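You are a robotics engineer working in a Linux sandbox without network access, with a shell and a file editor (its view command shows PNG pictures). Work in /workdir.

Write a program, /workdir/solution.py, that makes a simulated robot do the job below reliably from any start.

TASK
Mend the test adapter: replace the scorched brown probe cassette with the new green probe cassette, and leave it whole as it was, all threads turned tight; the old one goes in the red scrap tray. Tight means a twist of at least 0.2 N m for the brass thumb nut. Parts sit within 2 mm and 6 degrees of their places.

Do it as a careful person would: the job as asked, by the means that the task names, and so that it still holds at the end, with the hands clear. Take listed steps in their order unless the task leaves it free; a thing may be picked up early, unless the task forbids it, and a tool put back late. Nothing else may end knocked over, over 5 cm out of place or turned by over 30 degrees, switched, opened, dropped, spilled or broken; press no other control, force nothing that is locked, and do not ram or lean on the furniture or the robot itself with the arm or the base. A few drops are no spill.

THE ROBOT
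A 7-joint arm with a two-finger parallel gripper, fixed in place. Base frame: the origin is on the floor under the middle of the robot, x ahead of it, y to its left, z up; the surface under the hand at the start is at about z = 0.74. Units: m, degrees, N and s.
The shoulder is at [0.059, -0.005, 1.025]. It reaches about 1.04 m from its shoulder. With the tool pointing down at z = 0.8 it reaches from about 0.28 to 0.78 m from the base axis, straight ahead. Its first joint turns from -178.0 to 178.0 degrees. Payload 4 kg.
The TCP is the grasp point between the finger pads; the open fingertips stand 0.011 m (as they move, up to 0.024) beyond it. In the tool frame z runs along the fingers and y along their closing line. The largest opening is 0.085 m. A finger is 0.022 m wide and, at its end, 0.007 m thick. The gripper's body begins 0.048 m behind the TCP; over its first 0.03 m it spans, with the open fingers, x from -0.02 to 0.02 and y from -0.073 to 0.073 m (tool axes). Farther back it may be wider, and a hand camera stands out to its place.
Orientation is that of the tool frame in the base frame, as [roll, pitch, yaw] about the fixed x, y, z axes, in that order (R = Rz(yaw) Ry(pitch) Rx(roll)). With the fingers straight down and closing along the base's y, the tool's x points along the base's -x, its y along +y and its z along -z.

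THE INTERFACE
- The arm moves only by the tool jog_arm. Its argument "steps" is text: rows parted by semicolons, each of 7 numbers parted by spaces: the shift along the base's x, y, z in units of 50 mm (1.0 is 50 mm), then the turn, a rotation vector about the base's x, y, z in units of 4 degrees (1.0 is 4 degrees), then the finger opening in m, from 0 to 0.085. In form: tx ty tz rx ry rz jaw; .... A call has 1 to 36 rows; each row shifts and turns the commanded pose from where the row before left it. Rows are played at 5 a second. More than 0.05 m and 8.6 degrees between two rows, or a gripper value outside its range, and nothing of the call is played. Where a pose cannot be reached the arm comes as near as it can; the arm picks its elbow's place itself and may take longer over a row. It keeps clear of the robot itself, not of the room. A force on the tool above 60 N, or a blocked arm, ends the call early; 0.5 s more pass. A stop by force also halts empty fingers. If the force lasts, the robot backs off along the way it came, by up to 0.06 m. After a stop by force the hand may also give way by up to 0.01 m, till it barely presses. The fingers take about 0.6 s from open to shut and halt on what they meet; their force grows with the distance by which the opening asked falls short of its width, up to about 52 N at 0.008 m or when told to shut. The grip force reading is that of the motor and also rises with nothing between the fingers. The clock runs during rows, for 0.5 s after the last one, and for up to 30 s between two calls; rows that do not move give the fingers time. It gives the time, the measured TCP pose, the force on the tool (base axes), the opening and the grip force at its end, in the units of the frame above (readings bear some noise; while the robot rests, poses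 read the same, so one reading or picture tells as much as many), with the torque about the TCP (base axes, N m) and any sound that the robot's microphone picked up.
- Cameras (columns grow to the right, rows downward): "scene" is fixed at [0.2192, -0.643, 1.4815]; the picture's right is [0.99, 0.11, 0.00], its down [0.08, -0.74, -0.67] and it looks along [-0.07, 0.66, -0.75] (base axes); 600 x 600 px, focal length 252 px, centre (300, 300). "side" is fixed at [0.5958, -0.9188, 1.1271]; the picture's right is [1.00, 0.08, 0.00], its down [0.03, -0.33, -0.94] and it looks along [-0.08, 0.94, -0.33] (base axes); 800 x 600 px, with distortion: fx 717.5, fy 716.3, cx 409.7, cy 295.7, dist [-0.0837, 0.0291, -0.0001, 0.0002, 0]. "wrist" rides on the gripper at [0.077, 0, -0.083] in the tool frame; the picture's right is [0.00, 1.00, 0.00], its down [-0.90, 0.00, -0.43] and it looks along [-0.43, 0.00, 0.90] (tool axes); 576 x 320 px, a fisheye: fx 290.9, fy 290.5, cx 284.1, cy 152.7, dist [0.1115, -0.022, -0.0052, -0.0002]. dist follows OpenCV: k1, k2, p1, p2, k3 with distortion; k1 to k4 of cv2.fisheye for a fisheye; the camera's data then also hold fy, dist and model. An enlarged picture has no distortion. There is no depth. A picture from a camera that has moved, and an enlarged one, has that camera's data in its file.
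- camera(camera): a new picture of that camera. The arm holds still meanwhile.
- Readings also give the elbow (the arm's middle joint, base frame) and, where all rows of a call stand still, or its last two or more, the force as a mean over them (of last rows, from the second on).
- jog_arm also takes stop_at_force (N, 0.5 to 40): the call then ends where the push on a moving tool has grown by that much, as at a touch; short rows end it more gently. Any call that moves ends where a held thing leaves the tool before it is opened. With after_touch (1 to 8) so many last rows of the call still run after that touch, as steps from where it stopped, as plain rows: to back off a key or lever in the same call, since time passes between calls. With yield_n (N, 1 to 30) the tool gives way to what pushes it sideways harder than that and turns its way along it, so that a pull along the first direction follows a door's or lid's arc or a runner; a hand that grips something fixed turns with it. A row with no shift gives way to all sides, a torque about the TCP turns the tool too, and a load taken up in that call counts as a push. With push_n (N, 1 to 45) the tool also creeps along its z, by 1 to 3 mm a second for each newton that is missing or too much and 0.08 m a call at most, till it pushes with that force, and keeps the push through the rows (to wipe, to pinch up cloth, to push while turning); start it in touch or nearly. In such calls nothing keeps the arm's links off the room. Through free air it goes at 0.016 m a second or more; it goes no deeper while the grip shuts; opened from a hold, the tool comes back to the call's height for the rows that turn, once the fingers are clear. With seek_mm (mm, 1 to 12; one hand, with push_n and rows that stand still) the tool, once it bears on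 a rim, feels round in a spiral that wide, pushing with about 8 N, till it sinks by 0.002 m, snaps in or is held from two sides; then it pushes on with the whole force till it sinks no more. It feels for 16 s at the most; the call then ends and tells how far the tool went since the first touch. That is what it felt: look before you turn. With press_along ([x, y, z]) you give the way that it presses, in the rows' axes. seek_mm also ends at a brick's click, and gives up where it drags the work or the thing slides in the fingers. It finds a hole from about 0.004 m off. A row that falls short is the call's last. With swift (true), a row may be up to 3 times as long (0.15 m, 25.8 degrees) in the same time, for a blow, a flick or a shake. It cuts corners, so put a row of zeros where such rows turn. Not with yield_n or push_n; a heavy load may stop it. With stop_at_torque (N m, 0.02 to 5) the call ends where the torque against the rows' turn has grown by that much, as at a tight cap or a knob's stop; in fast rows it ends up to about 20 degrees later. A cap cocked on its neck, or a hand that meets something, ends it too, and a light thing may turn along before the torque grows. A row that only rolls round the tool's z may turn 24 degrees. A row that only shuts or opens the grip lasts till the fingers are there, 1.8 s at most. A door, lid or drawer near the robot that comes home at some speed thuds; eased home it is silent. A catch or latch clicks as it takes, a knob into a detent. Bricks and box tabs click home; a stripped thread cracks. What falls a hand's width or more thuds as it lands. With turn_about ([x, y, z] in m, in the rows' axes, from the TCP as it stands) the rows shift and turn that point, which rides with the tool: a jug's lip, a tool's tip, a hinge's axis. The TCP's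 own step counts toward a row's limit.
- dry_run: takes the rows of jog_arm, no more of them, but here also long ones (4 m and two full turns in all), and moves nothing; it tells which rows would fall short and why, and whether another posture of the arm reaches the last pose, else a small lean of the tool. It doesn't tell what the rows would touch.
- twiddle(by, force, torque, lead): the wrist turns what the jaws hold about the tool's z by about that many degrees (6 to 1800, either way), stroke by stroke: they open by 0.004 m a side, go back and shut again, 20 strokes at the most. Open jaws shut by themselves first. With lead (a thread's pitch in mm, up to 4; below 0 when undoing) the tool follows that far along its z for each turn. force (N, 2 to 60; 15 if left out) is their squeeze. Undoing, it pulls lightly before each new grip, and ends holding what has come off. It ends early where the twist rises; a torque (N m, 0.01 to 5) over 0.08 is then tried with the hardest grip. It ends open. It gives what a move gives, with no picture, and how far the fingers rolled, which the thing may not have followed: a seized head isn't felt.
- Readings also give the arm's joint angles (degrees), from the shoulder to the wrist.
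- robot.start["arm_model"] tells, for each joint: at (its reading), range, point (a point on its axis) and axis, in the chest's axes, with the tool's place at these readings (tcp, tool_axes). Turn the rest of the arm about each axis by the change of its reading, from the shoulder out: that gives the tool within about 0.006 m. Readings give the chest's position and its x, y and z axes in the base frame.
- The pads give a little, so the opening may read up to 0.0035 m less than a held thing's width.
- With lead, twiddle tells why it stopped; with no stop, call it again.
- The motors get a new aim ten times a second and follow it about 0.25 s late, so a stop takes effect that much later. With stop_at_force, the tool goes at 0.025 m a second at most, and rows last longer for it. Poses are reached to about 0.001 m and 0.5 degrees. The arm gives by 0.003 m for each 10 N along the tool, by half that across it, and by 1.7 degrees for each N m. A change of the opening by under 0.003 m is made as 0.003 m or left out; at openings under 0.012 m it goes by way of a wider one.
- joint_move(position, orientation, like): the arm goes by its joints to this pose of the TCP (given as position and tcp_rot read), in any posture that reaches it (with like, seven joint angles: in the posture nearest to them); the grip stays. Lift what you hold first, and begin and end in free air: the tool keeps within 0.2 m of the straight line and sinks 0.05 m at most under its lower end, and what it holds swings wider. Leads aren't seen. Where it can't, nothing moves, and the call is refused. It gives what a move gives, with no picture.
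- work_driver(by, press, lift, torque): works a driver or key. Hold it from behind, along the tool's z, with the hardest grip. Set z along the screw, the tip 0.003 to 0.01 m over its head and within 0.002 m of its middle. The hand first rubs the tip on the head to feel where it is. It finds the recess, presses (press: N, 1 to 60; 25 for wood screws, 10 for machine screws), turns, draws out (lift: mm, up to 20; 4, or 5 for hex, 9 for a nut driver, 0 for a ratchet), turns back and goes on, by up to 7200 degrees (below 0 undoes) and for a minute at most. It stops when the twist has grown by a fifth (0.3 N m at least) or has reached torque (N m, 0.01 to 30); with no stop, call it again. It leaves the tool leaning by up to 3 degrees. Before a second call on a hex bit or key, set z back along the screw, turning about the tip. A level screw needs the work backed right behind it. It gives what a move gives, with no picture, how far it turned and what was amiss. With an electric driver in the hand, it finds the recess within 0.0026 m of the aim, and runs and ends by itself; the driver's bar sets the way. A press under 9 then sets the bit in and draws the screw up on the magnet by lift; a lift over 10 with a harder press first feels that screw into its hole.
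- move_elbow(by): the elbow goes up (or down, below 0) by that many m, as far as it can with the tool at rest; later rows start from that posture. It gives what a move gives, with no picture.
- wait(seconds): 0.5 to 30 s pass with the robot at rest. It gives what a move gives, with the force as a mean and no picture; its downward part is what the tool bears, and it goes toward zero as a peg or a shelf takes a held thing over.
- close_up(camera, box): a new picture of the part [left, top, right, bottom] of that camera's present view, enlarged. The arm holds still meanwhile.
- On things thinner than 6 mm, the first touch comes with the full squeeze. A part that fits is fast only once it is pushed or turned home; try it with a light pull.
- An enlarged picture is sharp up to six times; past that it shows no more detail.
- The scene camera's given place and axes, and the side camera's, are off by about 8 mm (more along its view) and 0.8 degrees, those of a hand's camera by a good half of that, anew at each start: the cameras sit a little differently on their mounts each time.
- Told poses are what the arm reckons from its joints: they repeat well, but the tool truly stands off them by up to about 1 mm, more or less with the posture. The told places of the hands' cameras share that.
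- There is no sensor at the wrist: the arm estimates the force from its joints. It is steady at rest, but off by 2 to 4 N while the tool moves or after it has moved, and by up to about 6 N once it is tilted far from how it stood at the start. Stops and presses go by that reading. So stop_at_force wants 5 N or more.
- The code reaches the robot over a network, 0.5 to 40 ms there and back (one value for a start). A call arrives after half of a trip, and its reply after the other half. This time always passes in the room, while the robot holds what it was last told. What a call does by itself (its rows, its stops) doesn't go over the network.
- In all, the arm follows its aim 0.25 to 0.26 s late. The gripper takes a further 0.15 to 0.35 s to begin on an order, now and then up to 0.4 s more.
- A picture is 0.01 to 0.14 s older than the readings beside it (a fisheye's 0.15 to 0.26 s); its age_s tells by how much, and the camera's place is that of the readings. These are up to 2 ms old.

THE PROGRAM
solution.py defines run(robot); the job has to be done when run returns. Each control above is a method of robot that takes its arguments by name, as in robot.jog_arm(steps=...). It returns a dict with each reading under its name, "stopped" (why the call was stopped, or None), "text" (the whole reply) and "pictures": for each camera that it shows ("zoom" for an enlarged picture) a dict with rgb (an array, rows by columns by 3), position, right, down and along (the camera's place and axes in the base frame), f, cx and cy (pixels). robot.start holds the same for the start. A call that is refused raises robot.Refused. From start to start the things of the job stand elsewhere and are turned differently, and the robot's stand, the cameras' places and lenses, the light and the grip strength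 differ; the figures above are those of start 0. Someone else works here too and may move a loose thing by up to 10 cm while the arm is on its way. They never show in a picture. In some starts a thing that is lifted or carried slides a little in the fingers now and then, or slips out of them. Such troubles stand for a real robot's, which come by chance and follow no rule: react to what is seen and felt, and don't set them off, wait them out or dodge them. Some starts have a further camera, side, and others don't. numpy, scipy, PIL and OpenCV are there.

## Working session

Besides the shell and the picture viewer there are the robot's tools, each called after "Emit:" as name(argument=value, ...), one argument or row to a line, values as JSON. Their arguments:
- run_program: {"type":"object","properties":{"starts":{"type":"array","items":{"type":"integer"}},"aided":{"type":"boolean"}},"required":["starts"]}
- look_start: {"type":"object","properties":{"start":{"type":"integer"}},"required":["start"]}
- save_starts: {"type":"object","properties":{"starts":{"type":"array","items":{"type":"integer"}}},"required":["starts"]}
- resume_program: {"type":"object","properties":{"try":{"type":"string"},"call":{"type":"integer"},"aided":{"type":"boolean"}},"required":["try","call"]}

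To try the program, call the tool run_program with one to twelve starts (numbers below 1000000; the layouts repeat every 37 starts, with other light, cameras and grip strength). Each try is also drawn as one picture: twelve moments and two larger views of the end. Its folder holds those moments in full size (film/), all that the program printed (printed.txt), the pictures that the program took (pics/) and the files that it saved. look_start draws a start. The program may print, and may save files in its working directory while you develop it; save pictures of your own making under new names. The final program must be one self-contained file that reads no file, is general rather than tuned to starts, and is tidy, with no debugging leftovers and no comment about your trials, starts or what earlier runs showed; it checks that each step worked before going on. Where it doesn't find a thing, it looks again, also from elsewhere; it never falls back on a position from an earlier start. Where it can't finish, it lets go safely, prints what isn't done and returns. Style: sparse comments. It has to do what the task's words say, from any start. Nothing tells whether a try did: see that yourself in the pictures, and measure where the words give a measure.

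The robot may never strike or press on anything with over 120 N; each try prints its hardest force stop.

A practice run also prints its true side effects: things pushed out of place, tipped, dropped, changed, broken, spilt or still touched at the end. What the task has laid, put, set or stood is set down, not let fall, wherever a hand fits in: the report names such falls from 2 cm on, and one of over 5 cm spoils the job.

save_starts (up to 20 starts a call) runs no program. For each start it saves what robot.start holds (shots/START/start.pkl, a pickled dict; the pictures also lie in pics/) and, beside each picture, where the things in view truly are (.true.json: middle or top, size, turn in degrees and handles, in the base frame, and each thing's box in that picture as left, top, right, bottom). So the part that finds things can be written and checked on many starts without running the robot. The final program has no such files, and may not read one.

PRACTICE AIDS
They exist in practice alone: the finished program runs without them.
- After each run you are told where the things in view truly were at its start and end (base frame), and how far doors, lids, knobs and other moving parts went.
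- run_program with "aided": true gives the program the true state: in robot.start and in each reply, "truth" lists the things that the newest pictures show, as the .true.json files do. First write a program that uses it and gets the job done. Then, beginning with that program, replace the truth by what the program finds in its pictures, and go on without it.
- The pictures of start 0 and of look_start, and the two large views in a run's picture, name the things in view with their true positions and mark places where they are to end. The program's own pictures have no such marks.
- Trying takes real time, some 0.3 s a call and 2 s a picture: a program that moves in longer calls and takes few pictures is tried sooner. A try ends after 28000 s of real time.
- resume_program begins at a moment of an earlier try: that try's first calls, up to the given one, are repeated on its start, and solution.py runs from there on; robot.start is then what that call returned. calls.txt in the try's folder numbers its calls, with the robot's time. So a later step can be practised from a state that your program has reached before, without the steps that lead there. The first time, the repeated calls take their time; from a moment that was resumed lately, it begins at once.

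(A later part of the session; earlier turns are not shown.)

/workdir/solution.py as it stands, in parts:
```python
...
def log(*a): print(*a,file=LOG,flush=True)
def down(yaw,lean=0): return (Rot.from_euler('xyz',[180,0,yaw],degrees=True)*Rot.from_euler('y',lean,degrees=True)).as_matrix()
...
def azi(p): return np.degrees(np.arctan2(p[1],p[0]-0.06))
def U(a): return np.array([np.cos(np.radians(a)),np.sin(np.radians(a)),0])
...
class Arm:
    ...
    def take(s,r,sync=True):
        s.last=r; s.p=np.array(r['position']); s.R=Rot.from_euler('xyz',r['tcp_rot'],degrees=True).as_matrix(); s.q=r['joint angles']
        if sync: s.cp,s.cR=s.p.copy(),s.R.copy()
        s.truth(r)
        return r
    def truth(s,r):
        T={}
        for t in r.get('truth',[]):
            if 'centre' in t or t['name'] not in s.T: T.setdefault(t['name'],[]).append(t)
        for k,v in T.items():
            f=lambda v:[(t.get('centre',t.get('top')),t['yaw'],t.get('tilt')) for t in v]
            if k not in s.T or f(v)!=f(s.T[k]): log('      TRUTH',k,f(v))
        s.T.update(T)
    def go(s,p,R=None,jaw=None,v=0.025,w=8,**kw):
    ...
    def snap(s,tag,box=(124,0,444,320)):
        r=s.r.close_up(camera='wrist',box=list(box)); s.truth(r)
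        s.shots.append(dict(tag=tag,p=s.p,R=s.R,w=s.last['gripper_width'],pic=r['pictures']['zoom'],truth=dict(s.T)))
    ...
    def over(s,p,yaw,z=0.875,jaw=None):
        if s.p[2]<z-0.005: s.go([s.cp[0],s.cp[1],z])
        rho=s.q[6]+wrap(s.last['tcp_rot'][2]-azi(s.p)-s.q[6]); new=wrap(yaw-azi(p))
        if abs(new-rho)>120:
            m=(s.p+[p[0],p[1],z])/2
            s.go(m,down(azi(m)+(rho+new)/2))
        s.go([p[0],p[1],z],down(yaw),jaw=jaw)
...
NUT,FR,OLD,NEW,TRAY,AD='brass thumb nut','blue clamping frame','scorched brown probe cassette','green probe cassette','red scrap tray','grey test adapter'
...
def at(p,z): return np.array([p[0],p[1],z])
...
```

```bash
cd /workdir; cat solution.py; cat showshots.py mont.py summ.py lg.sh
```

```text
import numpy as np, cv2, pickle
from scipy.spatial.transform import Rotation as Rot
LOG=open('log.txt','w')
def log(*a): print(*a,file=LOG,flush=True)
def down(yaw,lean=0): return (Rot.from_euler('xyz',[180,0,yaw],degrees=True)*Rot.from_euler('y',lean,degrees=True)).as_matrix()
def wrap(a): return (a+180)%360-180
def azi(p): return np.degrees(np.arctan2(p[1],p[0]-0.06))
def U(a): return np.array([np.cos(np.radians(a)),np.sin(np.radians(a)),0])
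Z=np.array([0,0,1.])
class Arm:
    def __init__(s,robot):
        s.r=robot; s.T={}; s.take(robot.start); s.jaw=0.085; s.shots=[]
    def take(s,r,sync=True):
        s.last=r; s.p=np.array(r['position']); s.R=Rot.from_euler('xyz',r['tcp_rot'],degrees=True).as_matrix(); s.q=r['joint angles']
        if sync: s.cp,s.cR=s.p.copy(),s.R.copy()
        s.truth(r)
        return r
    def truth(s,r):
        T={}
        for t in r.get('truth',[]):
            if 'centre' in t or t['name'] not in s.T: T.setdefault(t['name'],[]).append(t)
        for k,v in T.items():
            f=lambda v:[(t.get('centre',t.get('top')),t['yaw'],t.get('tilt')) for t in v]
            if k not in s.T or f(v)!=f(s.T[k]): log('      TRUTH',k,f(v))
        s.T.update(T)
    def go(s,p,R=None,jaw=None,v=0.025,w=8,**kw):
        R=s.cR if R is None else R
        if jaw is not None: s.jaw=jaw
        p=np.array(p,float)
        d=p-s.cp; rv=Rot.from_matrix(R@s.cR.T).as_rotvec(degrees=True)
        n=int(min(36,max(1,np.ceil(np.linalg.norm(d)/v),np.ceil(np.linalg.norm(rv)/w))))
        row=' '.join('%.5f'%x for x in [*(d/n/0.05),*(rv/n/4),s.jaw])
        r=s.r.jog_arm(steps='; '.join([row]*n),**kw)
        s.cp,s.cR=p,R
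        s.take(r,sync=False)
        if r['stopped'] or np.linalg.norm(s.cp-s.p)>0.002: s.cp,s.cR=s.p.copy(),s.R.copy()
        else:
            s.cp=s.cp+0.3*(s.p-s.cp); s.cR=Rot.from_rotvec(0.3*Rot.from_matrix(s.R@s.cR.T).as_rotvec()).as_matrix()@s.cR
        log('go',np.round(p,4),'->',r['time'],r['position'],r['tcp_rot'],r['force'],r['torque'],r['gripper_width'],r['finger_force'],r['stopped'],{k:v for k,v in r.items() if k not in KNOWN})
        return r
    def snap(s,tag,box=(124,0,444,320)):
        r=s.r.close_up(camera='wrist',box=list(box)); s.truth(r)
        s.shots.append(dict(tag=tag,p=s.p,R=s.R,w=s.last['gripper_width'],pic=r['pictures']['zoom'],truth=dict(s.T)))
    def twiddle(s,**kw):
        r=s.take(s.r.twiddle(**kw)); log('twiddle',kw,r['time'],r['position'],r['tcp_rot'],r['force'],r['torque'],r['gripper_width'],r['stopped'],r['joint angles'],{k:v for k,v in r.items() if k not in KNOWN}); return r
    def over(s,p,yaw,z=0.875,jaw=None):
        if s.p[2]<z-0.005: s.go([s.cp[0],s.cp[1],z])
        rho=s.q[6]+wrap(s.last['tcp_rot'][2]-azi(s.p)-s.q[6]); new=wrap(yaw-azi(p))
        if abs(new-rho)>120:
            m=(s.p+[p[0],p[1],z])/2
            s.go(m,down(azi(m)+(rho+new)/2))
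        s.go([p[0],p[1],z],down(yaw),jaw=jaw)
    def get(s,name,near=None):
        v=s.T[name]
        t=v[0] if near is None else min(v,key=lambda t:np.linalg.norm(np.array(t['centre'][:2])-near[:2]))
        return np.array(t.get('centre',t.get('top'))),t['yaw']
KNOWN={'stopped','text','time','position','tcp_rot','force','torque','gripper_width','finger_force','joint angles','elbow','chest position','chest axes','truth','pictures',"joints allow a turn about the tool's z of",'mean force'}
NUT,FR,OLD,NEW,TRAY,AD='brass thumb nut','blue clamping frame','scorched brown probe cassette','green probe cassette','red scrap tray','grey test adapter'
def best(yaw,p): return yaw if abs(wrap(yaw-azi(p)))<=90 else yaw+180
def at(p,z): return np.array([p[0],p[1],z])
def run(robot):
    a=Arm(robot)
    try: job(a,robot)
    except Exception as e:
        import traceback; log(traceback.format_exc()); print('EXC',e)
    pickle.dump(a.shots,open('shots.pkl','wb'))
def job(a,robot):
    c,y=a.get(FR); az=azi(c)
    a.take(robot.joint_move(position=list(np.array([0.06,0,1.05])+0.42*U(az)),orientation=[180,0,az],like=[az,15,0,90,0,75,0]))
    for rho in [-100,0,100]:
        c,y=a.get(FR); a.over(c-0.02*U(az+rho),az+rho,0.90); a.snap('cal')
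    c,y=a.get(FR)
    if max(np.linalg.norm(np.array(t['centre'][:2])-[0.06,0]) for t in a.T[NUT])>0.70:
        a.over(c,best(y,c),0.85,jaw=0.075); a.go(at(c,0.816),v=0.01); a.go(a.cp,jaw=0)
        a.go(a.cp-0.045*U(az),v=0.003); a.snap('drag'); a.go(a.cp,jaw=0.075); a.go(a.cp+0.06*Z); a.snap('dragged')
    c,y=a.get(FR)
    taken=[(a.get(AD)[0],0.115),(a.get(NEW)[0],0.055),(a.get(TRAY)[0],0.095)]
    def spot(rad):
        C=[np.array([0.06,0,0])+r*U(t) for r in np.arange(0.33,0.62,0.01) for t in np.arange(az-60,az+60,2)]
        tab=U(0 if az<15 else (90 if az>75 else 45))
        C=[p for p in C if all(np.linalg.norm((p-q)[:2])>r+rad for q,r in taken) and 0.40+rad/2<p@tab<0.66]
        p=min(C,key=lambda p:np.linalg.norm((p-c)[:2])); taken.append((p,rad-0.02)); return p
    pf=spot(0.10); pn=[spot(0.05),spot(0.05)]
    for k,sg in enumerate([1,-1]):
        c,y=a.get(FR); n=c+sg*0.066*U(y)
        a.over(n,azi(n),0.865,jaw=0.045); a.snap('nut'); n,_=a.get(NUT,n); a.go(at(n,0.85)); a.go(at(n,0.831),v=0.01)
        for i in range(5):
            r=a.twiddle(by=-1800,force=15,torque=1.0,lead=-1.0)
            if r['gripper_width']<0.028: break
        a.jaw=0; a.snap('nutoff')
        a.go(a.cp+0.025*Z,v=0.008); a.snap('nutup')
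        a.over(pn[k],azi(pn[k]),0.865); a.go(at(pn[k],0.785)); a.snap('nutlow'); a.go(at(pn[k],0.76),v=0.002,stop_at_force=6); a.go(a.cp,jaw=0.04); a.go(a.cp+0.04*Z); a.snap('nutparked')
    c,y=a.get(FR); a.over(c,best(y,c),0.875,jaw=0.075); a.snap('frame'); c,y=a.get(FR); a.go(at(c,0.84),down(best(y,c))); a.go(at(c,0.816),v=0.01); a.go(a.cp,jaw=0); a.snap('frameheld'); a.go(a.cp+0.04*Z,v=0.006); a.snap('frameup')
    a.over(pf,azi(pf),0.86); a.go(at(pf,0.78)); a.snap('framelow'); a.go(at(pf,0.755),v=0.002,stop_at_force=6); a.go(a.cp,jaw=0.075); a.go(a.cp+0.1*Z); a.snap('frameparked')
    c,y=a.get(OLD); a.over(c,best(y,c),0.875,jaw=0.07); a.snap('old'); c,y=a.get(OLD); a.go(at(c,0.84),down(best(y,c))); a.go(at(c,0.801),v=0.01); a.go(a.cp,jaw=0); a.snap('oldheld'); a.go(a.cp+0.06*Z,v=0.008); a.snap('oldup')
    seat,sy=c,y; a0=a.get(AD)
    t,ty=a.get(TRAY); t=t-U(azi(t))*max(0,np.linalg.norm(t[:2]-[0.06,0])-0.72); a.over(t,best(ty,t),0.86); a.snap('tray'); a.go(at(t,0.79)); a.go(at(t,0.76),v=0.002,stop_at_force=6); a.go(a.cp,jaw=0.058); a.go(a.cp+0.08*Z); a.snap('intray')
    g,gy=a.get(NEW); a.over(g,best(gy,g),0.86,jaw=0.07); a.snap('new'); g,gy=a.get(NEW); a.go(at(g,0.82),down(best(gy,g))); a.go(at(g,0.767),v=0.01); a.go(a.cp,jaw=0); a.snap('newheld'); a.go(a.cp+0.02*Z,v=0.008);a.snap('newup')
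    a.over(seat,best(sy,seat),0.86); a.snap('empty'); a.go(at(seat,0.82)); a.snap('newlow'); a.go(at(seat,0.795),v=0.002,stop_at_force=8); a.snap('newin'); a.go(a.cp,jaw=0.07); a.go(a.cp+0.075*Z); a.snap('newseated')
    f,fy=a.get(FR); a.over(pf,azi(pf),0.86,jaw=0.075); a.snap('frame2'); f,fy=a.get(FR); a.go(at(f,0.80),down(best(fy,f))); a.go(at(f,0.762),v=0.01); a.go(a.cp,jaw=0); a.go(a.cp+0.02*Z,v=0.008); a.snap('frameup2')
    a.over(seat,best(sy,seat),0.86); a.go(at(seat,0.845)); a.snap('frameover'); a.go(at(seat,0.81),v=0.002,stop_at_force=8); a.snap('framein'); a.go(a.cp,jaw=0.075); a.go(a.cp+0.06*Z); a.snap('frameseated')
    for k,sg in enumerate([1,-1]):
        a.over(pn[k],azi(pn[k]),0.86,jaw=0.045); a.go(at(pn[k],0.81)); a.snap('nut2'); n,_=a.get(NUT,pn[k]); a.go(at(n,0.79)); a.go(at(n,0.767),v=0.01); a.go(a.cp,jaw=0); a.go(a.cp+0.02*Z,v=0.008); a.snap('nutup2')
        c,y=a.get(FR); n=c+sg*0.066*U(y)
        a.over(n,azi(n),0.865); a.go(at(n,0.85)); a.snap('nutover'); a.go(at(n,0.83),v=0.002,stop_at_force=6); a.snap('nuton')
        for i in range(5):
            r=a.twiddle(by=1800,force=15,torque=0.35,lead=1.0); a.snap('screwed')
            if r['stopped']: break
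        a.go(a.cp,jaw=0.045); a.go(a.cp+0.04*Z)
    a.over(seat,azi(seat),0.9,jaw=0.085); a.snap('end')
import pickle,sys,cv2
from mont import mont
S=pickle.load(open(sys.argv[1]+'/shots.pkl','rb'))
tags=sys.argv[4:]
ims=[]
for i,s in enumerate(S):
    if s['tag'] in tags or str(i) in tags:
        im=s['pic']['rgb'][:,:,::-1].copy(); cv2.putText(im,f"{i} {s['tag']}",(4,30),0,0.7,(255,0,255),2); ims.append(im)
mont(ims,int(sys.argv[2]),'tmp/a.png',float(sys.argv[3]),label=False)
print([s['tag'] for s in S])
import cv2,numpy as np,sys
def mont(files,cols,out,scale=1.0,label=True):
    ims=[cv2.imread(f) if isinstance(f,str) else f for f in files]
    h=max(i.shape[0] for i in ims);w=max(i.shape[1] for i in ims)
    rows=(len(ims)+cols-1)//cols
    M=np.zeros((rows*h,cols*w,3),np.uint8)
    for k,i in enumerate(ims):
        r,c=divmod(k,cols); M[r*h:r*h+i.shape[0],c*w:c*w+i.shape[1]]=i
        if label: cv2.putText(M,(files[k][-28:] if isinstance(files[k],str) else str(k)),(c*w+4,r*h+16),0,0.5,(255,0,255),1)
    if scale!=1: M=cv2.resize(M,None,fx=scale,fy=scale,interpolation=cv2.INTER_AREA if scale<1 else cv2.INTER_CUBIC)
    cv2.imwrite(out,M)
if __name__=='__main__':
    mont(sys.argv[4:],int(sys.argv[2]),sys.argv[1],float(sys.argv[3]))
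import pickle,json,numpy as np,cv2
def truth(s):
    th={}
    for c in ['scene','wrist','side']:
        try: t=json.load(open(f'shots/{s}/pics/000_{c}.true.json'))['things']
        except Exception as e: continue
        for x in t: th[(x['name'],tuple(x.get('centre',x.get('top'))))]=x
    T={}
    for k,x in th.items(): T.setdefault(x['name'],[]).append(x)
    return T
if __name__=='__main__':
  for s in range(37):
    d=pickle.load(open(f'shots/{s}/start.pkl','rb'))
    T=truth(s); o=np.array(d['arm_model']['point'][0][:2])
    r=lambda x: round(float(np.linalg.norm(np.array(x.get('centre',x.get('top'))[:2])-o)),3)
    print(s,d['arm_model']['point'][0],'nuts',[r(x) for x in T['brass thumb nut']],'green',r(T['green probe cassette'][0]),'tray',r(T['red scrap tray'][0]), 'leaf' , [(x['centre'],x['yaw']) for x in T.get('leaflet',[])])
sed -e 's/the force on the tool changed by as much as was asked.*got/FORCE/' -e 's/ None {}//' $1/log.txt
```

View /workdir/start0/pics/000_scene.png

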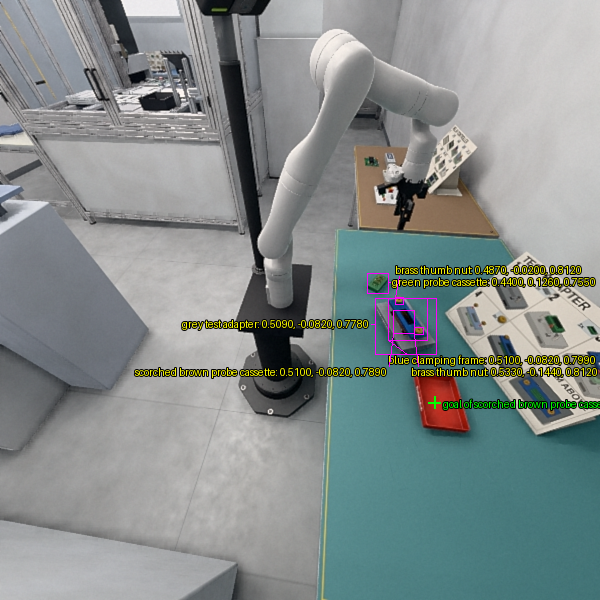

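```bash
cd /workdir; python3 showshots.py runs/007_start0 4 0.7 0 1 2 3 4 7 13 14 18 23 25 26
```

```text
['cal', 'cal', 'cal', 'nut', 'nutoff', 'nutup', 'nutlow', 'nutparked', 'nut', 'nutoff', 'nutup', 'nutlow', 'nutparked', 'frame', 'frameheld', 'frameup', 'framelow', 'frameparked', 'old', 'oldheld', 'oldup', 'tray', 'intray', 'new', 'newheld', 'newup', 'empty', 'newlow', 'newin', 'newseated', 'frame2', 'frameup2', 'frameover', 'framein', 'frameseated', 'nut2', 'nutup2', 'nutover', 'nuton', 'screwed', 'nut2', 'nutup2', 'nutover', 'nuton', 'screwed', 'screwed', 'screwed', 'end']
```

View /workdir/tmp/a.png

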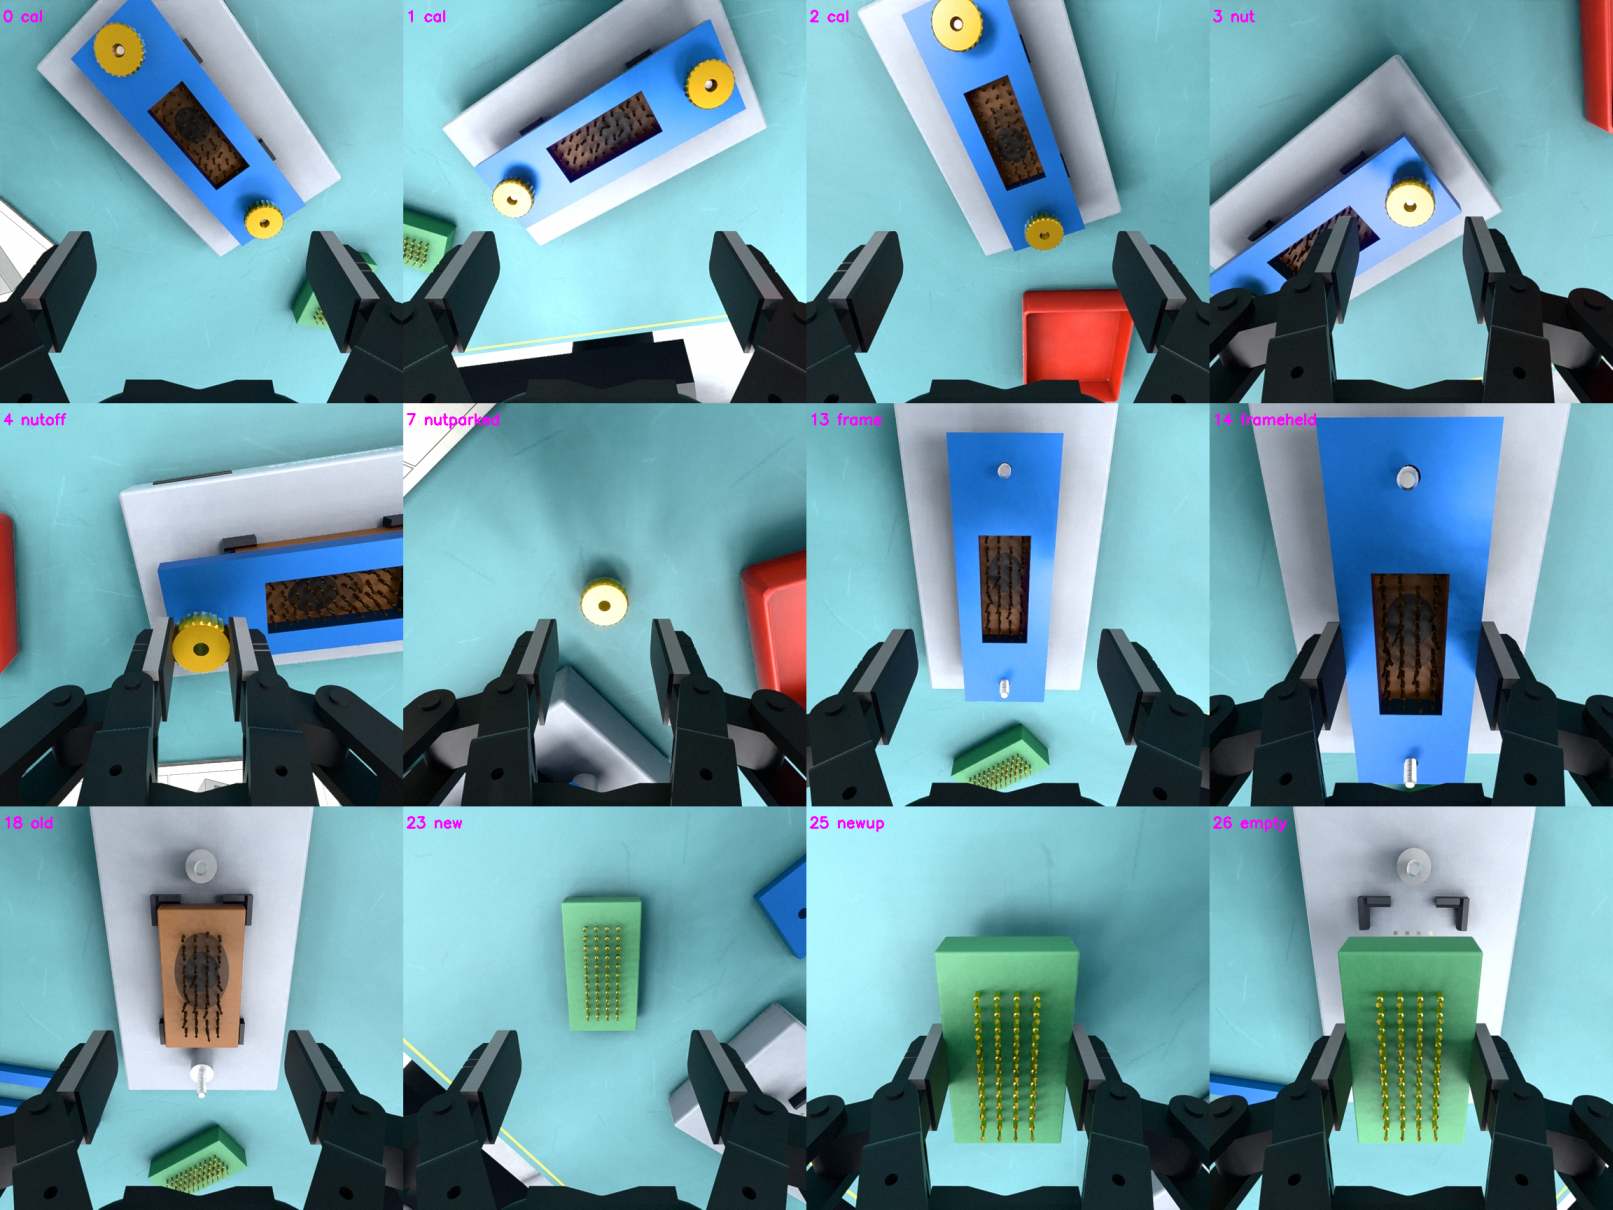

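```bash
cd /workdir; python3 - <<'E'
s=open('solution.py').read()
s=s.replace("""        r=s.r.close_up(camera='wrist',box=list(box)); s.truth(r)""","""        s.take(s.r.wait(seconds=0.5),sync=False)
        r=s.r.close_up(camera='wrist',box=list(box)); s.truth(r)""")
s=s.replace("""    for rho in [-100,0,100]:
        c,y=a.get(FR); a.over(c-0.02*U(az+rho),az+rho,0.90); a.snap('cal')
""","""    a.orbit(c,'cal',0.90); 
    for rho,lean in [(60,25),(-60,25),(0,-20)]:
        R=down(az+rho,lean); a.over(c,az+rho,0.90); a.go(c-0.09*R[:,2],R); a.snap('cal'); a.go(at(c,0.9),down(az+rho))
""")
s=s.replace("""    def get(s,name""","""    def orbit(s,c,tag,z,rhos=(-120,-60,0,60,120)):
        for rho in rhos:
            s.over(c-0.02*U(azi(c)+rho),azi(c)+rho,z); s.snap(tag)
    def get(s,name""")
s=s.replace("a.snap('nutparked')","a.snap('nutparked'); k==0 and a.orbit(pn[0],'nutorb',0.80,(-100,0,100))")
s=s.replace("a.snap('frameparked')","a.snap('frameparked'); a.orbit(pf,'frameorb',0.85,(-100,0,100))")
s=s.replace("a.snap('intray')","a.snap('intray'); a.orbit(seat,'emptyorb',0.875); a.orbit(a.get(NEW)[0],'neworb',0.83,(-100,0,100))")
s=s.replace("""        a.go(a.cp,jaw=0.045); a.go(a.cp+0.04*Z)
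    a.over(seat""","""        a.go(a.cp,jaw=0.045); a.go(a.cp+0.04*Z); a.over(n,azi(n),0.86); a.go(at(n,0.8305),v=0.01); a.go(a.cp,jaw=0); a.go(a.cp); log('TORQUE TEST')
        for i in range(8):
            a.go(a.cp,Rot.from_euler('z',(0.4 if k==0 else -0.4),degrees=True).as_matrix()@a.cR)
        a.go(a.cp,jaw=0.045); a.go(a.cp+0.04*Z)
    a.over(seat""")
open('solution.py','w').write(s)
E
```

```text
(no output)
```

Emit:
run_program(
  starts=[0,1],
  aided=true,
)

```text
start 0: the program ran to its end; ended at 896 s after 298 calls; force stops 1, the hardest at 70 N; side effects: none; picture: runs/008_start0/film.png
truly, at the start (base frame, m): grey test adapter middle [0.509, -0.082, 0.778], turned -70.0 degrees; green probe cassette middle [0.44, 0.126, 0.755], turned 58.0 degrees; blue clamping frame middle [0.51, -0.082, 0.799], turned -70.0 degrees; brass thumb nut middle [0.487, -0.02, 0.812], turned -70.0 degrees; brass thumb nut middle [0.533, -0.144, 0.812], turned -70.0 degrees; scorched brown probe cassette middle [0.51, -0.082, 0.789], turned -70.0 degrees; red scrap tray top [0.575, -0.34, 0.744], turned -90.0 degrees
truly, at the end (base frame, m): grey test adapter middle [0.538, -0.06, 0.778], turned -54.0 degrees; green probe cassette middle [0.539, -0.059, 0.789], turned -54.0 degrees; blue clamping frame middle [0.539, -0.06, 0.799], turned -54.0 degrees; brass thumb nut middle [0.5, -0.006, 0.818], turned -35.0 degrees; brass thumb nut middle [0.578, -0.113, 0.812], turned 112.0 degrees; scorched brown probe cassette middle [0.575, -0.34, 0.759], turned -89.0 degrees; red scrap tray top [0.575, -0.34, 0.744], turned -90.0 degrees; red scrap tray middle [0.575, -0.34, 0.755], turned -90.0 degrees; leaflet middle [0.838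, -0.167, 0.873], turned -71.0 degrees

start 1: the program ran to its end; ended at 1381 s after 308 calls; force stops 0; side effects: none; picture: runs/008_start1/film.png
truly, at the start (base frame, m): grey test adapter middle [0.625, -0.017, 0.778], turned -135.0 degrees; green probe cassette middle [0.519, 0.207, 0.755], turned -62.0 degrees; blue clamping frame middle [0.626, -0.017, 0.799], turned -135.0 degrees; brass thumb nut middle [0.673, 0.029, 0.812], turned -135.0 degrees; brass thumb nut middle [0.579, -0.064, 0.812], turned -135.0 degrees; scorched brown probe cassette middle [0.626, -0.017, 0.789], turned -135.0 degrees; red scrap tray top [0.575, -0.29, 0.744], turned -90.0 degrees
truly, at the end (base frame, m): grey test adapter middle [0.625, -0.017, 0.778], turned -135.0 degrees; green probe cassette middle [0.626, -0.017, 0.789], turned 45.0 degrees; blue clamping frame middle [0.626, -0.018, 0.799], turned -135.0 degrees; brass thumb nut middle [0.673, 0.029, 0.812], turned -69.0 degrees; brass thumb nut middle [0.579, -0.064, 0.812], turned 147.0 degrees; scorched brown probe cassette middle [0.575, -0.289, 0.759], turned 90.0 degrees; red scrap tray top [0.575, -0.29, 0.744], turned -90.0 degrees; leaflet middle [0.895, -0.111, 0.873], turned -100.0 degrees; red scrap tray middle [0.575, -0.29, 0.755], turned -90.0 degrees
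```

```bash
cd /workdir; sh lg.sh runs/008_start0 | tail -75 | cut -c1-230; echo; sh lg.sh runs/008_start1 | grep -A9 -B8 'TORQUE' | cut -c1-250
```

```text
      TRUTH brass thumb nut [([0.487, -0.02, 0.818], -48.0, 0), ([0.639, -0.192, 0.768], 115.0, 1)]
      TRUTH brass thumb nut [([0.487, -0.02, 0.818], -48.0, 0), ([0.639, -0.192, 0.847], 115.0, 1)]
go [ 0.6391 -0.192   0.865 ] -> 655.4 [0.6395, -0.1919, 0.8656] [179.9, -0.1, -18.5] [0.4, 1.6, -0.6] [-0.33, -0.07, -0.05] 0.0245 51.9
      TRUTH brass thumb nut [([0.487, -0.02, 0.818], -48.0, 0), ([0.533, -0.144, 0.847], 117.0, 1)]
go [ 0.5326 -0.144   0.865 ] -> 657.0 [0.5326, -0.1436, 0.8657] [180.0, 0.0, -16.6] [-0.1, -0.4, 0.7] [-0.09, -0.12, 0.03] 0.0245 51.6
      TRUTH brass thumb nut [([0.487, -0.02, 0.818], -48.0, 0), ([0.533, -0.144, 0.83], 117.0, 1)]
go [ 0.5326 -0.144   0.85  ] -> 657.7 [0.5329, -0.1439, 0.8492] [-179.9, 0.2, -16.7] [-2.5, -0.6, 1.8] [-0.03, -0.4, 0.09] 0.0245 51.6
      TRUTH brass thumb nut [([0.487, -0.02, 0.818], -48.0, 0), ([0.533, -0.144, 0.831], 117.0, 1)]
      TRUTH brass thumb nut [([0.487, -0.02, 0.818], -48.0, 0), ([0.533, -0.144, 0.818], 117.0, 0)]
go [ 0.5326 -0.144   0.83  ] -> 661.1 [0.5326, -0.1437, 0.837] [-179.8, 0.2, -16.7] [0.7, -1.8, 3.1] [0.15, 0.04, 0.01] 0.0241 52.3 stopped in row 9: FORCE"}
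      TRUTH brass thumb nut [([0.487, -0.02, 0.818], -48.0, 0), ([0.533, -0.144, 0.816], -83.0, 0)]
twiddle {'by': 1800, 'force': 15, 'torque': 0.35, 'lead': 1.0} 724.9 [0.5329, -0.1439, 0.8349] [180.0, 0.6, 143.0] [-0.7, -0.5, 0.3] [-0.02, -0.18, 0.05] 0.036 None [14.8, 47.6, 54.1, 95.8, -43.8, 59.5, -163.4] {'fingers rolled': 
      TRUTH blue clamping frame [([0.51, -0.083, 0.799], -70.0, 0)]
      TRUTH brass thumb nut [([0.487, -0.02, 0.818], -48.0, 0), ([0.533, -0.144, 0.813], 97.0, 0)]
twiddle {'by': 1800, 'force': 15, 'torque': 0.35, 'lead': 1.0} 798.0 [0.5327, -0.1435, 0.832] [-179.4, 0.4, 142.5] [-0.7, -0.5, 0.4] [-0.07, -0.27, 0.02] 0.036 None [15.8, 48.7, 55.7, 95.6, -44.8, 60.3, -163.3] {'fingers rolled': 
      TRUTH brass thumb nut [([0.487, -0.02, 0.818], -48.0, 0), ([0.533, -0.144, 0.812], 96.0, 0)]
twiddle {'by': 1800, 'force': 15, 'torque': 0.35, 'lead': 1.0} 838.8 [0.5329, -0.1439, 0.8301] [-179.9, -0.3, 171.4] [-1.8, 0.3, 1.6] [-0.19, -0.25, -0.13] 0.036 the twist at the wrist rose to the torque asked for [11.8, 46.3, 48.
go [ 0.5329 -0.1439  0.8301] -> 840.7 [0.5329, -0.1439, 0.8301] [-179.9, -0.3, 171.4] [-2.0, 0.3, 1.4] [-0.2, -0.28, -0.13] 0.0446 0.0
go [ 0.5329 -0.1439  0.8701] -> 841.8 [0.5327, -0.1438, 0.8705] [-179.9, -0.2, 171.4] [-2.2, -1.0, -0.1] [0.07, -0.4, -0.14] 0.0446 0.0
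go [ 0.5326 -0.1439  0.8652] -> 844.5 [0.5327, -0.1445, 0.8651] [180.0, -0.1, -102.5] [-1.5, -0.5, -0.6] [-0.19, -0.57, 0.09] 0.0446 0.1
go [ 0.5326 -0.144   0.86  ] -> 847.2 [0.5327, -0.144, 0.8592] [179.9, -0.2, -17.1] [-2.4, -1.1, 0.4] [-0.12, -0.49, -0.04] 0.0446 0.0
go [ 0.5326 -0.144   0.8305] -> 848.3 [0.5324, -0.144, 0.83] [179.9, -0.1, -16.7] [-1.0, -1.3, 1.0] [0.07, -0.37, 0.09] 0.0446 0.2
      TRUTH brass thumb nut [([0.488, -0.02, 0.818], -48.0, 0), ([0.533, -0.144, 0.812], 96.0, 0)]
go [ 0.5325 -0.144   0.8304] -> 850.0 [0.5324, -0.1438, 0.8301] [179.8, -0.2, -16.6] [-0.6, -0.9, 1.8] [0.19, -0.37, 0.03] 0.0248 52.0
go [ 0.5325 -0.1439  0.8303] -> 850.7 [0.5324, -0.1438, 0.8301] [179.8, -0.1, -16.6] [0.0, -1.0, 1.7] [0.08, -0.32, 0.05] 0.0248 51.8
TORQUE TEST
go [ 0.5325 -0.1439  0.8302] -> 851.4 [0.5324, -0.1438, 0.8301] [179.8, -0.1, -16.6] [-0.4, 0.0, 2.2] [0.12, -0.29, 0.12] 0.0248 51.6
go [ 0.5324 -0.1439  0.8302] -> 852.1 [0.5324, -0.1438, 0.8301] [179.8, -0.1, -16.2] [-1.0, -2.1, 1.7] [0.21, -0.43, -0.08] 0.0248 51.7
go [ 0.5324 -0.1439  0.8302] -> 852.8 [0.5324, -0.1438, 0.8301] [179.8, -0.2, -15.9] [-0.8, -2.0, 1.9] [0.1, -0.31, 0.02] 0.0248 51.5
go [ 0.5324 -0.1438  0.8301] -> 853.5 [0.5324, -0.1438, 0.8301] [179.8, -0.1, -15.5] [-0.3, -1.5, 2.6] [0.1, -0.25, 0.0] 0.0248 51.4
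go [ 0.5324 -0.1438  0.8301] -> 854.3 [0.5324, -0.1438, 0.83] [179.8, -0.2, -15.0] [-1.0, -1.2, 2.3] [-0.05, -0.35, 0.02] 0.0245 51.4
go [ 0.5324 -0.1438  0.8301] -> 855.0 [0.5324, -0.1438, 0.83] [179.8, -0.2, -14.6] [-1.0, -1.5, 2.2] [0.13, -0.4, -0.04] 0.0245 52.1
      TRUTH brass thumb nut [([0.488, -0.02, 0.818], -48.0, 0), ([0.533, -0.144, 0.812], 97.0, 0)]
go [ 0.5324 -0.1438  0.8301] -> 855.7 [0.5324, -0.1438, 0.83] [-180.0, 0.1, -14.1] [-2.4, -2.1, 1.2] [0.12, -0.56, 0.12] 0.0245 51.9
go [ 0.5324 -0.1438  0.83  ] -> 856.4 [0.5324, -0.1438, 0.83] [-180.0, 0.1, -13.8] [-2.3, -1.2, 0.8] [0.01, -0.55, 0.03] 0.0245 52.2
go [ 0.5324 -0.1438  0.83  ] -> 857.5 [0.5324, -0.1438, 0.8301] [180.0, 0.1, -13.7] [-2.1, -1.3, 0.9] [0.05, -0.55, 0.11] 0.0454 0.1
go [ 0.5324 -0.1438  0.8701] -> 858.5 [0.5325, -0.1434, 0.8702] [180.0, 0.0, -13.7] [-1.0, -2.0, 0.5] [0.18, -0.46, -0.04] 0.0454 0.1
go [ 0.4318 -0.2353  0.86  ] -> 860.2 [0.4314, -0.2354, 0.8597] [-179.8, 0.0, -32.3] [-1.3, 0.1, -0.6] [-0.19, -0.19, 0.0] 0.0454 0.0
go [ 0.4318 -0.2353  0.81  ] -> 861.1 [0.4318, -0.2354, 0.8092] [-180.0, 0.2, -32.2] [-2.2, 0.6, 1.0] [-0.23, -0.32, -0.01] 0.0454 0.0
      TRUTH grey test adapter [([0.538, -0.06, 0.778], -54.0, 0)]
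      TRUTH green probe cassette [([0.539, -0.059, 0.789], -54.0, 0)]
      TRUTH blue clamping frame [([0.539, -0.06, 0.799], -54.0, 0)]
      TRUTH brass thumb nut [([0.5, -0.006, 0.818], -33.0, 0), ([0.578, -0.113, 0.812], 112.0, 0)]
go [ 0.533 -0.144  0.79 ] -> 863.8 [0.5309, -0.1551, 0.7958] [-179.4, -0.5, -33.1] [-10.6, -17.1, 8.7] [0.7, -0.85, -0.11] 0.0436 0.1
go [ 0.533 -0.144  0.767] -> 865.2 [0.5306, -0.1548, 0.7942] [-176.5, -0.8, -33.5] [-5.9, -4.6, 4.5] [0.08, -0.41, 0.06] 0.0446 0.1 stopped in row 4: the force on the tool passed its limit at 70 N (the readings are from after the 
go [ 0.5306 -0.1548  0.7942] -> 866.6 [0.5338, -0.1543, 0.7979] [-177.6, -1.1, -33.3] [-3.1, -1.4, 9.0] [-0.13, -0.26, -0.08] 0.0 41.8 None {'stops so far': '1, the hardest at 70 N'}
go [ 0.5338 -0.1543  0.8179] -> 867.4 [0.5329, -0.1538, 0.8105] [-177.6, -1.0, -33.2] [-2.8, -0.7, 0.0] [-0.06, -0.48, -0.15] 0.0 37.5 stopped in row 3: the held thing left the tool; the commanded pose is now the measured one {'st
go [ 0.5329 -0.1538  0.865 ] -> 869.6 [0.5325, -0.1543, 0.8653] [-177.6, -0.9, -33.2] [-0.8, -2.2, -1.5] [0.12, -0.33, -0.04] 0.0 37.9 None {'stops so far': '1, the hardest at 70 N'}
go [ 0.5002 -0.0066  0.865 ] -> 871.5 [0.4999, -0.0064, 0.8651] [179.9, 0.1, -0.7] [-0.3, -0.7, 0.1] [-0.02, -0.19, 0.03] 0.0 37.7 None {'stops so far': '1, the hardest at 70 N'}
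go [ 0.5002 -0.0066  0.85  ] -> 872.2 [0.4997, -0.0067, 0.8505] [-180.0, 0.1, -0.9] [-0.2, -1.4, 2.7] [0.16, -0.11, 0.03] 0.0 37.5 None {'stops so far': '1, the hardest at 70 N'}
go [ 0.5002 -0.0066  0.83  ] -> 874.4 [0.4998, -0.0068, 0.8499] [-180.0, 0.1, -0.9] [-1.6, -0.4, 3.4] [0.03, -0.35, 0.03] 0.0 41.7 stopped in row 3: FORCE"}
twiddle {'by': 1800, 'force': 15, 'torque': 0.35, 'lead': 1.0} 877.5 [0.4998, -0.0068, 0.8499] [-180.0, 0.1, -0.8] [-2.0, -0.4, 3.2] [0.03, -0.39, 0.03] 0.0 the jaws are shut, and hold nothing [-0.4, 31.5, 0.9, 104.0, -0.7, 44.7, 
      TRUTH brass thumb nut [([0.5, -0.006, 0.818], -32.0, 0), ([0.578, -0.113, 0.812], 112.0, 0)]
go [ 0.4998 -0.0068  0.8499] -> 879.8 [0.4999, -0.0073, 0.8503] [179.9, 0.1, -0.9] [-2.2, -0.6, 1.1] [0.02, -0.43, 0.0] 0.0454 0.0 None {'stops so far': '1, the hardest at 70 N'}
go [ 0.4998 -0.007   0.89  ] -> 880.8 [0.5001, -0.0072, 0.8901] [179.9, 0.0, -0.9] [-1.4, -1.1, 0.0] [0.01, -0.19, 0.03] 0.0454 0.1 None {'stops so far': '1, the hardest at 70 N'}
go [ 0.5002 -0.0066  0.86  ] -> 881.7 [0.5002, -0.0068, 0.8592] [179.9, 0.2, -0.9] [-1.8, -2.6, 0.9] [0.25, -0.36, 0.01] 0.0454 0.1 None {'stops so far': '1, the hardest at 70 N'}
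go [ 0.5002 -0.0066  0.8305] -> 882.8 [0.5003, -0.0065, 0.8303] [179.9, 0.1, -0.9] [-0.8, -2.5, 1.8] [0.27, -0.24, 0.03] 0.0454 0.2 None {'stops so far': '1, the hardest at 70 N'}
go [ 0.5002 -0.0066  0.8304] -> 883.9 [0.4997, -0.0059, 0.8301] [-180.0, 0.1, -0.8] [-1.0, -1.9, -2.0] [0.39, -0.43, 0.09] 0.0248 51.5 None {'stops so far': '1, the hardest at 70 N'}
go [ 0.5001 -0.0064  0.8303] -> 884.6 [0.4997, -0.0059, 0.8301] [-180.0, 0.1, -0.8] [-1.1, -1.1, -2.1] [0.37, -0.42, 0.09] 0.0248 52.0 None {'stops so far': '1, the hardest at 70 N'}
TORQUE TEST
go [ 0.5    -0.0062  0.8303] -> 885.3 [0.4997, -0.0059, 0.8301] [-180.0, 0.1, -1.3] [-1.2, -1.6, -0.9] [0.29, -0.31, 0.1] 0.0248 51.5 None {'stops so far': '1, the hardest at 70 N'}
go [ 0.4999 -0.0061  0.8302] -> 886.1 [0.4997, -0.0059, 0.8301] [-180.0, 0.1, -1.3] [-1.2, -2.1, -1.0] [0.28, -0.32, 0.1] 0.0248 52.1 None {'stops so far': '1, the hardest at 70 N'}
      TRUTH brass thumb nut [([0.5, -0.006, 0.818], -33.0, 0), ([0.578, -0.113, 0.812], 112.0, 0)]
go [ 0.4998 -0.0061  0.8302] -> 886.8 [0.4997, -0.0059, 0.8301] [180.0, 0.1, -1.8] [-0.4, -2.4, -0.2] [0.2, -0.19, 0.15] 0.0248 51.2 None {'stops so far': '1, the hardest at 70 N'}
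go [ 0.4998 -0.006   0.8302] -> 887.5 [0.4997, -0.0059, 0.8301] [-180.0, 0.1, -2.3] [-0.4, -1.9, 0.4] [0.12, -0.2, 0.12] 0.0248 50.9 None {'stops so far': '1, the hardest at 70 N'}
      TRUTH brass thumb nut [([0.5, -0.006, 0.818], -34.0, 0), ([0.578, -0.113, 0.812], 112.0, 0)]
go [ 0.4998 -0.006   0.8301] -> 888.2 [0.4997, -0.0059, 0.8301] [-180.0, 0.1, -2.7] [-0.6, -1.9, 0.2] [0.05, -0.24, 0.11] 0.0248 51.6 None {'stops so far': '1, the hardest at 70 N'}
go [ 0.4997 -0.006   0.8301] -> 888.9 [0.4997, -0.0059, 0.8301] [180.0, 0.1, -3.2] [-0.6, -3.3, 0.3] [0.21, -0.25, 0.09] 0.0248 51.3 None {'stops so far': '1, the hardest at 70 N'}
      TRUTH brass thumb nut [([0.5, -0.006, 0.818], -35.0, 0), ([0.578, -0.113, 0.812], 112.0, 0)]
go [ 0.4997 -0.0059  0.8301] -> 889.7 [0.4998, -0.0059, 0.8301] [-180.0, 0.1, -3.6] [-0.2, -0.9, 0.0] [0.2, -0.16, 0.13] 0.0248 51.9 None {'stops so far': '1, the hardest at 70 N'}
go [ 0.4998 -0.0059  0.8301] -> 890.4 [0.4997, -0.0059, 0.8301] [-180.0, 0.1, -4.1] [0.2, -1.5, 1.3] [0.09, -0.15, 0.09] 0.0248 51.5 None {'stops so far': '1, the hardest at 70 N'}
go [ 0.4997 -0.0059  0.8301] -> 891.5 [0.4998, -0.0063, 0.8301] [-180.0, 0.1, -4.1] [0.6, -1.0, 1.0] [-0.12, -0.18, 0.02] 0.0454 0.2 None {'stops so far': '1, the hardest at 70 N'}
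go [ 0.4998 -0.006   0.8701] -> 892.4 [0.5, -0.0063, 0.871] [-180.0, 0.0, -4.1] [-1.9, 1.1, 0.5] [-0.18, -0.43, -0.08] 0.0454 0.0 None {'stops so far': '1, the hardest at 70 N'}
go [ 0.4998 -0.0061  0.9   ] -> 893.3 [0.5005, -0.0062, 0.9002] [-180.0, 0.1, -4.1] [-0.6, -0.5, -0.5] [0.08, -0.18, 0.03] 0.0454 0.1 None {'stops so far': '1, the hardest at 70 N'}
go [ 0.51  -0.082  0.9  ] -> 894.6 [0.5101, -0.083, 0.8994] [-179.9, 0.1, -10.5] [-2.8, 0.7, 0.0] [-0.25, -0.59, -0.17] 0.0853 0.0 None {'stops so far': '1, the hardest at 70 N'}

go [ 0.5793 -0.0643  0.8306] -> 1138.1 [0.5793, -0.0643, 0.8306] [180.0, 0.2, 160.0] [0.9, 0.4, 1.6] [0.11, 0.34, -0.04] 0.0448 0.0
go [ 0.5793 -0.0643  0.8706] -> 1139.0 [0.5791, -0.0645, 0.8708] [180.0, 0.3, 160.1] [0.1, -2.6, 0.9] [0.46, 0.1, -0.09] 0.0448 0.1
go [ 0.5792 -0.0646  0.8654] -> 1142.3 [0.5796, -0.064, 0.8653] [179.9, 0.1, -103.4] [-0.8, -0.4, 0.9] [0.14, 0.07, 0.02] 0.0448 0.1
go [ 0.5793 -0.0647  0.86  ] -> 1145.5 [0.5789, -0.0638, 0.8598] [179.9, 0.0, -7.0] [0.0, -3.1, 0.5] [0.63, 0.16, 0.02] 0.0448 0.1
go [ 0.5793 -0.0647  0.8305] -> 1146.6 [0.579, -0.0643, 0.8299] [179.9, 0.1, -7.2] [0.5, -2.5, 1.1] [0.49, 0.27, 0.04] 0.0448 0.0
      TRUTH brass thumb nut [([0.46, -0.012, 0.748], -35.0, 0), ([0.579, -0.064, 0.812], 146.0, 0)]
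go [ 0.5792 -0.0646  0.8303] -> 1148.4 [0.5789, -0.0641, 0.8302] [179.9, 0.0, -7.2] [-0.7, -1.5, 3.6] [0.61, 0.08, -0.15] 0.0248 43.6
go [ 0.5791 -0.0644  0.8303] -> 1149.2 [0.5789, -0.0641, 0.8302] [179.9, 0.0, -7.2] [0.6, -1.3, 2.2] [0.64, 0.06, -0.1] 0.0248 43.2
TORQUE TEST
go [ 0.5791 -0.0643  0.8303] -> 1149.9 [0.5789, -0.0641, 0.8302] [179.9, 0.0, -7.1] [0.5, -1.3, 2.2] [0.28, 0.22, 0.0] 0.0248 43.6
go [ 0.579  -0.0643  0.8302] -> 1150.6 [0.5789, -0.0641, 0.8302] [179.9, 0.1, -6.8] [0.2, -1.7, 2.4] [0.28, 0.2, -0.09] 0.0248 44.3
go [ 0.579  -0.0642  0.8302] -> 1151.3 [0.5789, -0.0641, 0.8302] [179.8, 0.1, -6.5] [0.2, -1.8, 2.3] [0.25, 0.2, -0.01] 0.0248 43.5
go [ 0.579  -0.0642  0.8302] -> 1152.1 [0.579, -0.0641, 0.8302] [179.8, 0.1, -6.2] [-2.4, -1.3, 3.6] [0.65, 0.13, -0.3] 0.0248 43.3
      TRUTH brass thumb nut [([0.46, -0.012, 0.748], -35.0, 0), ([0.579, -0.064, 0.812], 147.0, 0)]
go [ 0.579  -0.0642  0.8302] -> 1152.8 [0.579, -0.0641, 0.8302] [-180.0, 0.0, -5.6] [-0.7, -1.3, 2.2] [0.63, 0.02, -0.15] 0.0248 44.3
go [ 0.579  -0.0641  0.8302] -> 1153.5 [0.579, -0.0641, 0.8302] [-180.0, 0.0, -5.3] [-0.5, -1.9, 2.8] [0.63, 0.04, -0.21] 0.0248 44.0
go [ 0.579  -0.0641  0.8302] -> 1154.3 [0.579, -0.0641, 0.8302] [179.9, 0.0, -4.9] [0.4, -1.3, 1.9] [0.2, 0.14, -0.02] 0.0248 43.6
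go [ 0.579  -0.0641  0.8302] -> 1155.0 [0.5789, -0.0641, 0.8302] [179.9, 0.1, -4.5] [0.4, -1.9, 1.9] [0.24, 0.13, -0.11] 0.0248 43.3
--
twiddle {'by': 1800, 'force': 15, 'torque': 0.35, 'lead': 1.0} 1362.0 [0.6731, 0.0285, 0.8311] [-179.8, 0.3, -24.8] [-0.4, -3.1, 1.0] [0.52, 0.13, 0.02] 0.0372 the twist at the wrist rose to the torque asked for [4.4, 52.4, 4.5, 64.2, -4.3, 63.7, -24
go [0.6731 0.0285 0.8311] -> 1364.0 [0.6731, 0.0285, 0.8311] [-179.8, 0.3, -24.8] [-0.4, -3.2, 1.0] [0.54, 0.11, 0.01] 0.0452 0.0
go [0.6731 0.0285 0.8711] -> 1365.0 [0.6732, 0.0285, 0.8722] [-179.8, 0.3, -24.8] [-0.4, 0.2, 2.9] [0.14, 0.13, 0.03] 0.0452 0.0
go [0.6727 0.0287 0.86  ] -> 1366.3 [0.6727, 0.0284, 0.8595] [-179.9, 0.3, 2.7] [1.2, -1.1, 2.7] [0.34, 0.28, 0.24] 0.0452 0.2
go [0.6727 0.0287 0.8305] -> 1367.4 [0.673, 0.0284, 0.8301] [-179.9, 0.3, 2.6] [-0.5, -2.9, 1.9] [0.53, -0.04, 0.12] 0.0452 0.1
      TRUTH brass thumb nut [([0.673, 0.029, 0.812], -68.0, 0), ([0.579, -0.064, 0.812], 147.0, 0)]
go [0.6728 0.0286 0.8304] -> 1369.0 [0.6729, 0.0286, 0.8305] [-179.8, 0.0, 3.2] [0.4, -2.0, 2.6] [0.66, 0.25, 0.08] 0.0244 44.1
go [0.6728 0.0286 0.8304] -> 1369.8 [0.6729, 0.0286, 0.8305] [-179.7, 0.1, 3.2] [-0.9, -1.7, 3.6] [0.18, 0.21, 0.22] 0.0244 43.7
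TORQUE TEST
go [0.6728 0.0286 0.8304] -> 1370.5 [0.6729, 0.0286, 0.8305] [-179.8, 0.0, 3.1] [0.4, -2.0, 2.6] [0.69, 0.25, 0.26] 0.0244 43.9
go [0.6729 0.0286 0.8305] -> 1371.2 [0.6729, 0.0286, 0.8305] [-179.8, 0.0, 2.7] [-0.1, -2.3, 2.3] [0.69, 0.2, 0.31] 0.0244 44.5
go [0.6729 0.0286 0.8305] -> 1372.0 [0.6728, 0.0286, 0.8305] [-179.7, 0.0, 2.3] [-0.5, -2.5, 2.2] [0.59, 0.23, 0.32] 0.0244 43.4
go [0.6728 0.0286 0.8305] -> 1372.7 [0.6728, 0.0286, 0.8305] [-179.7, -0.1, 1.9] [-0.5, -1.9, 2.2] [0.23, 0.21, 0.45] 0.0244 44.6
go [0.6728 0.0286 0.8305] -> 1373.4 [0.6728, 0.0286, 0.8305] [-179.7, -0.1, 1.5] [-0.9, -1.9, 2.6] [0.4, 0.24, 0.58] 0.0244 43.8
      TRUTH brass thumb nut [([0.673, 0.029, 0.812], -69.0, 0), ([0.579, -0.064, 0.812], 147.0, 0)]
go [0.6728 0.0286 0.8305] -> 1374.2 [0.6728, 0.0286, 0.8305] [-179.7, -0.1, 1.1] [-0.7, -1.8, 2.6] [0.4, 0.22, 0.47] 0.0244 43.2
go [0.6728 0.0286 0.8305] -> 1374.9 [0.6728, 0.0286, 0.8305] [-179.7, -0.1, 0.8] [-0.7, -2.4, 2.6] [0.68, 0.11, 0.07] 0.0244 43.2
go [0.6728 0.0286 0.8305] -> 1375.6 [0.6728, 0.0286, 0.8305] [-179.7, -0.2, 0.4] [-0.4, -2.9, 2.6] [0.67, 0.15, 0.19] 0.0244 44.0
```

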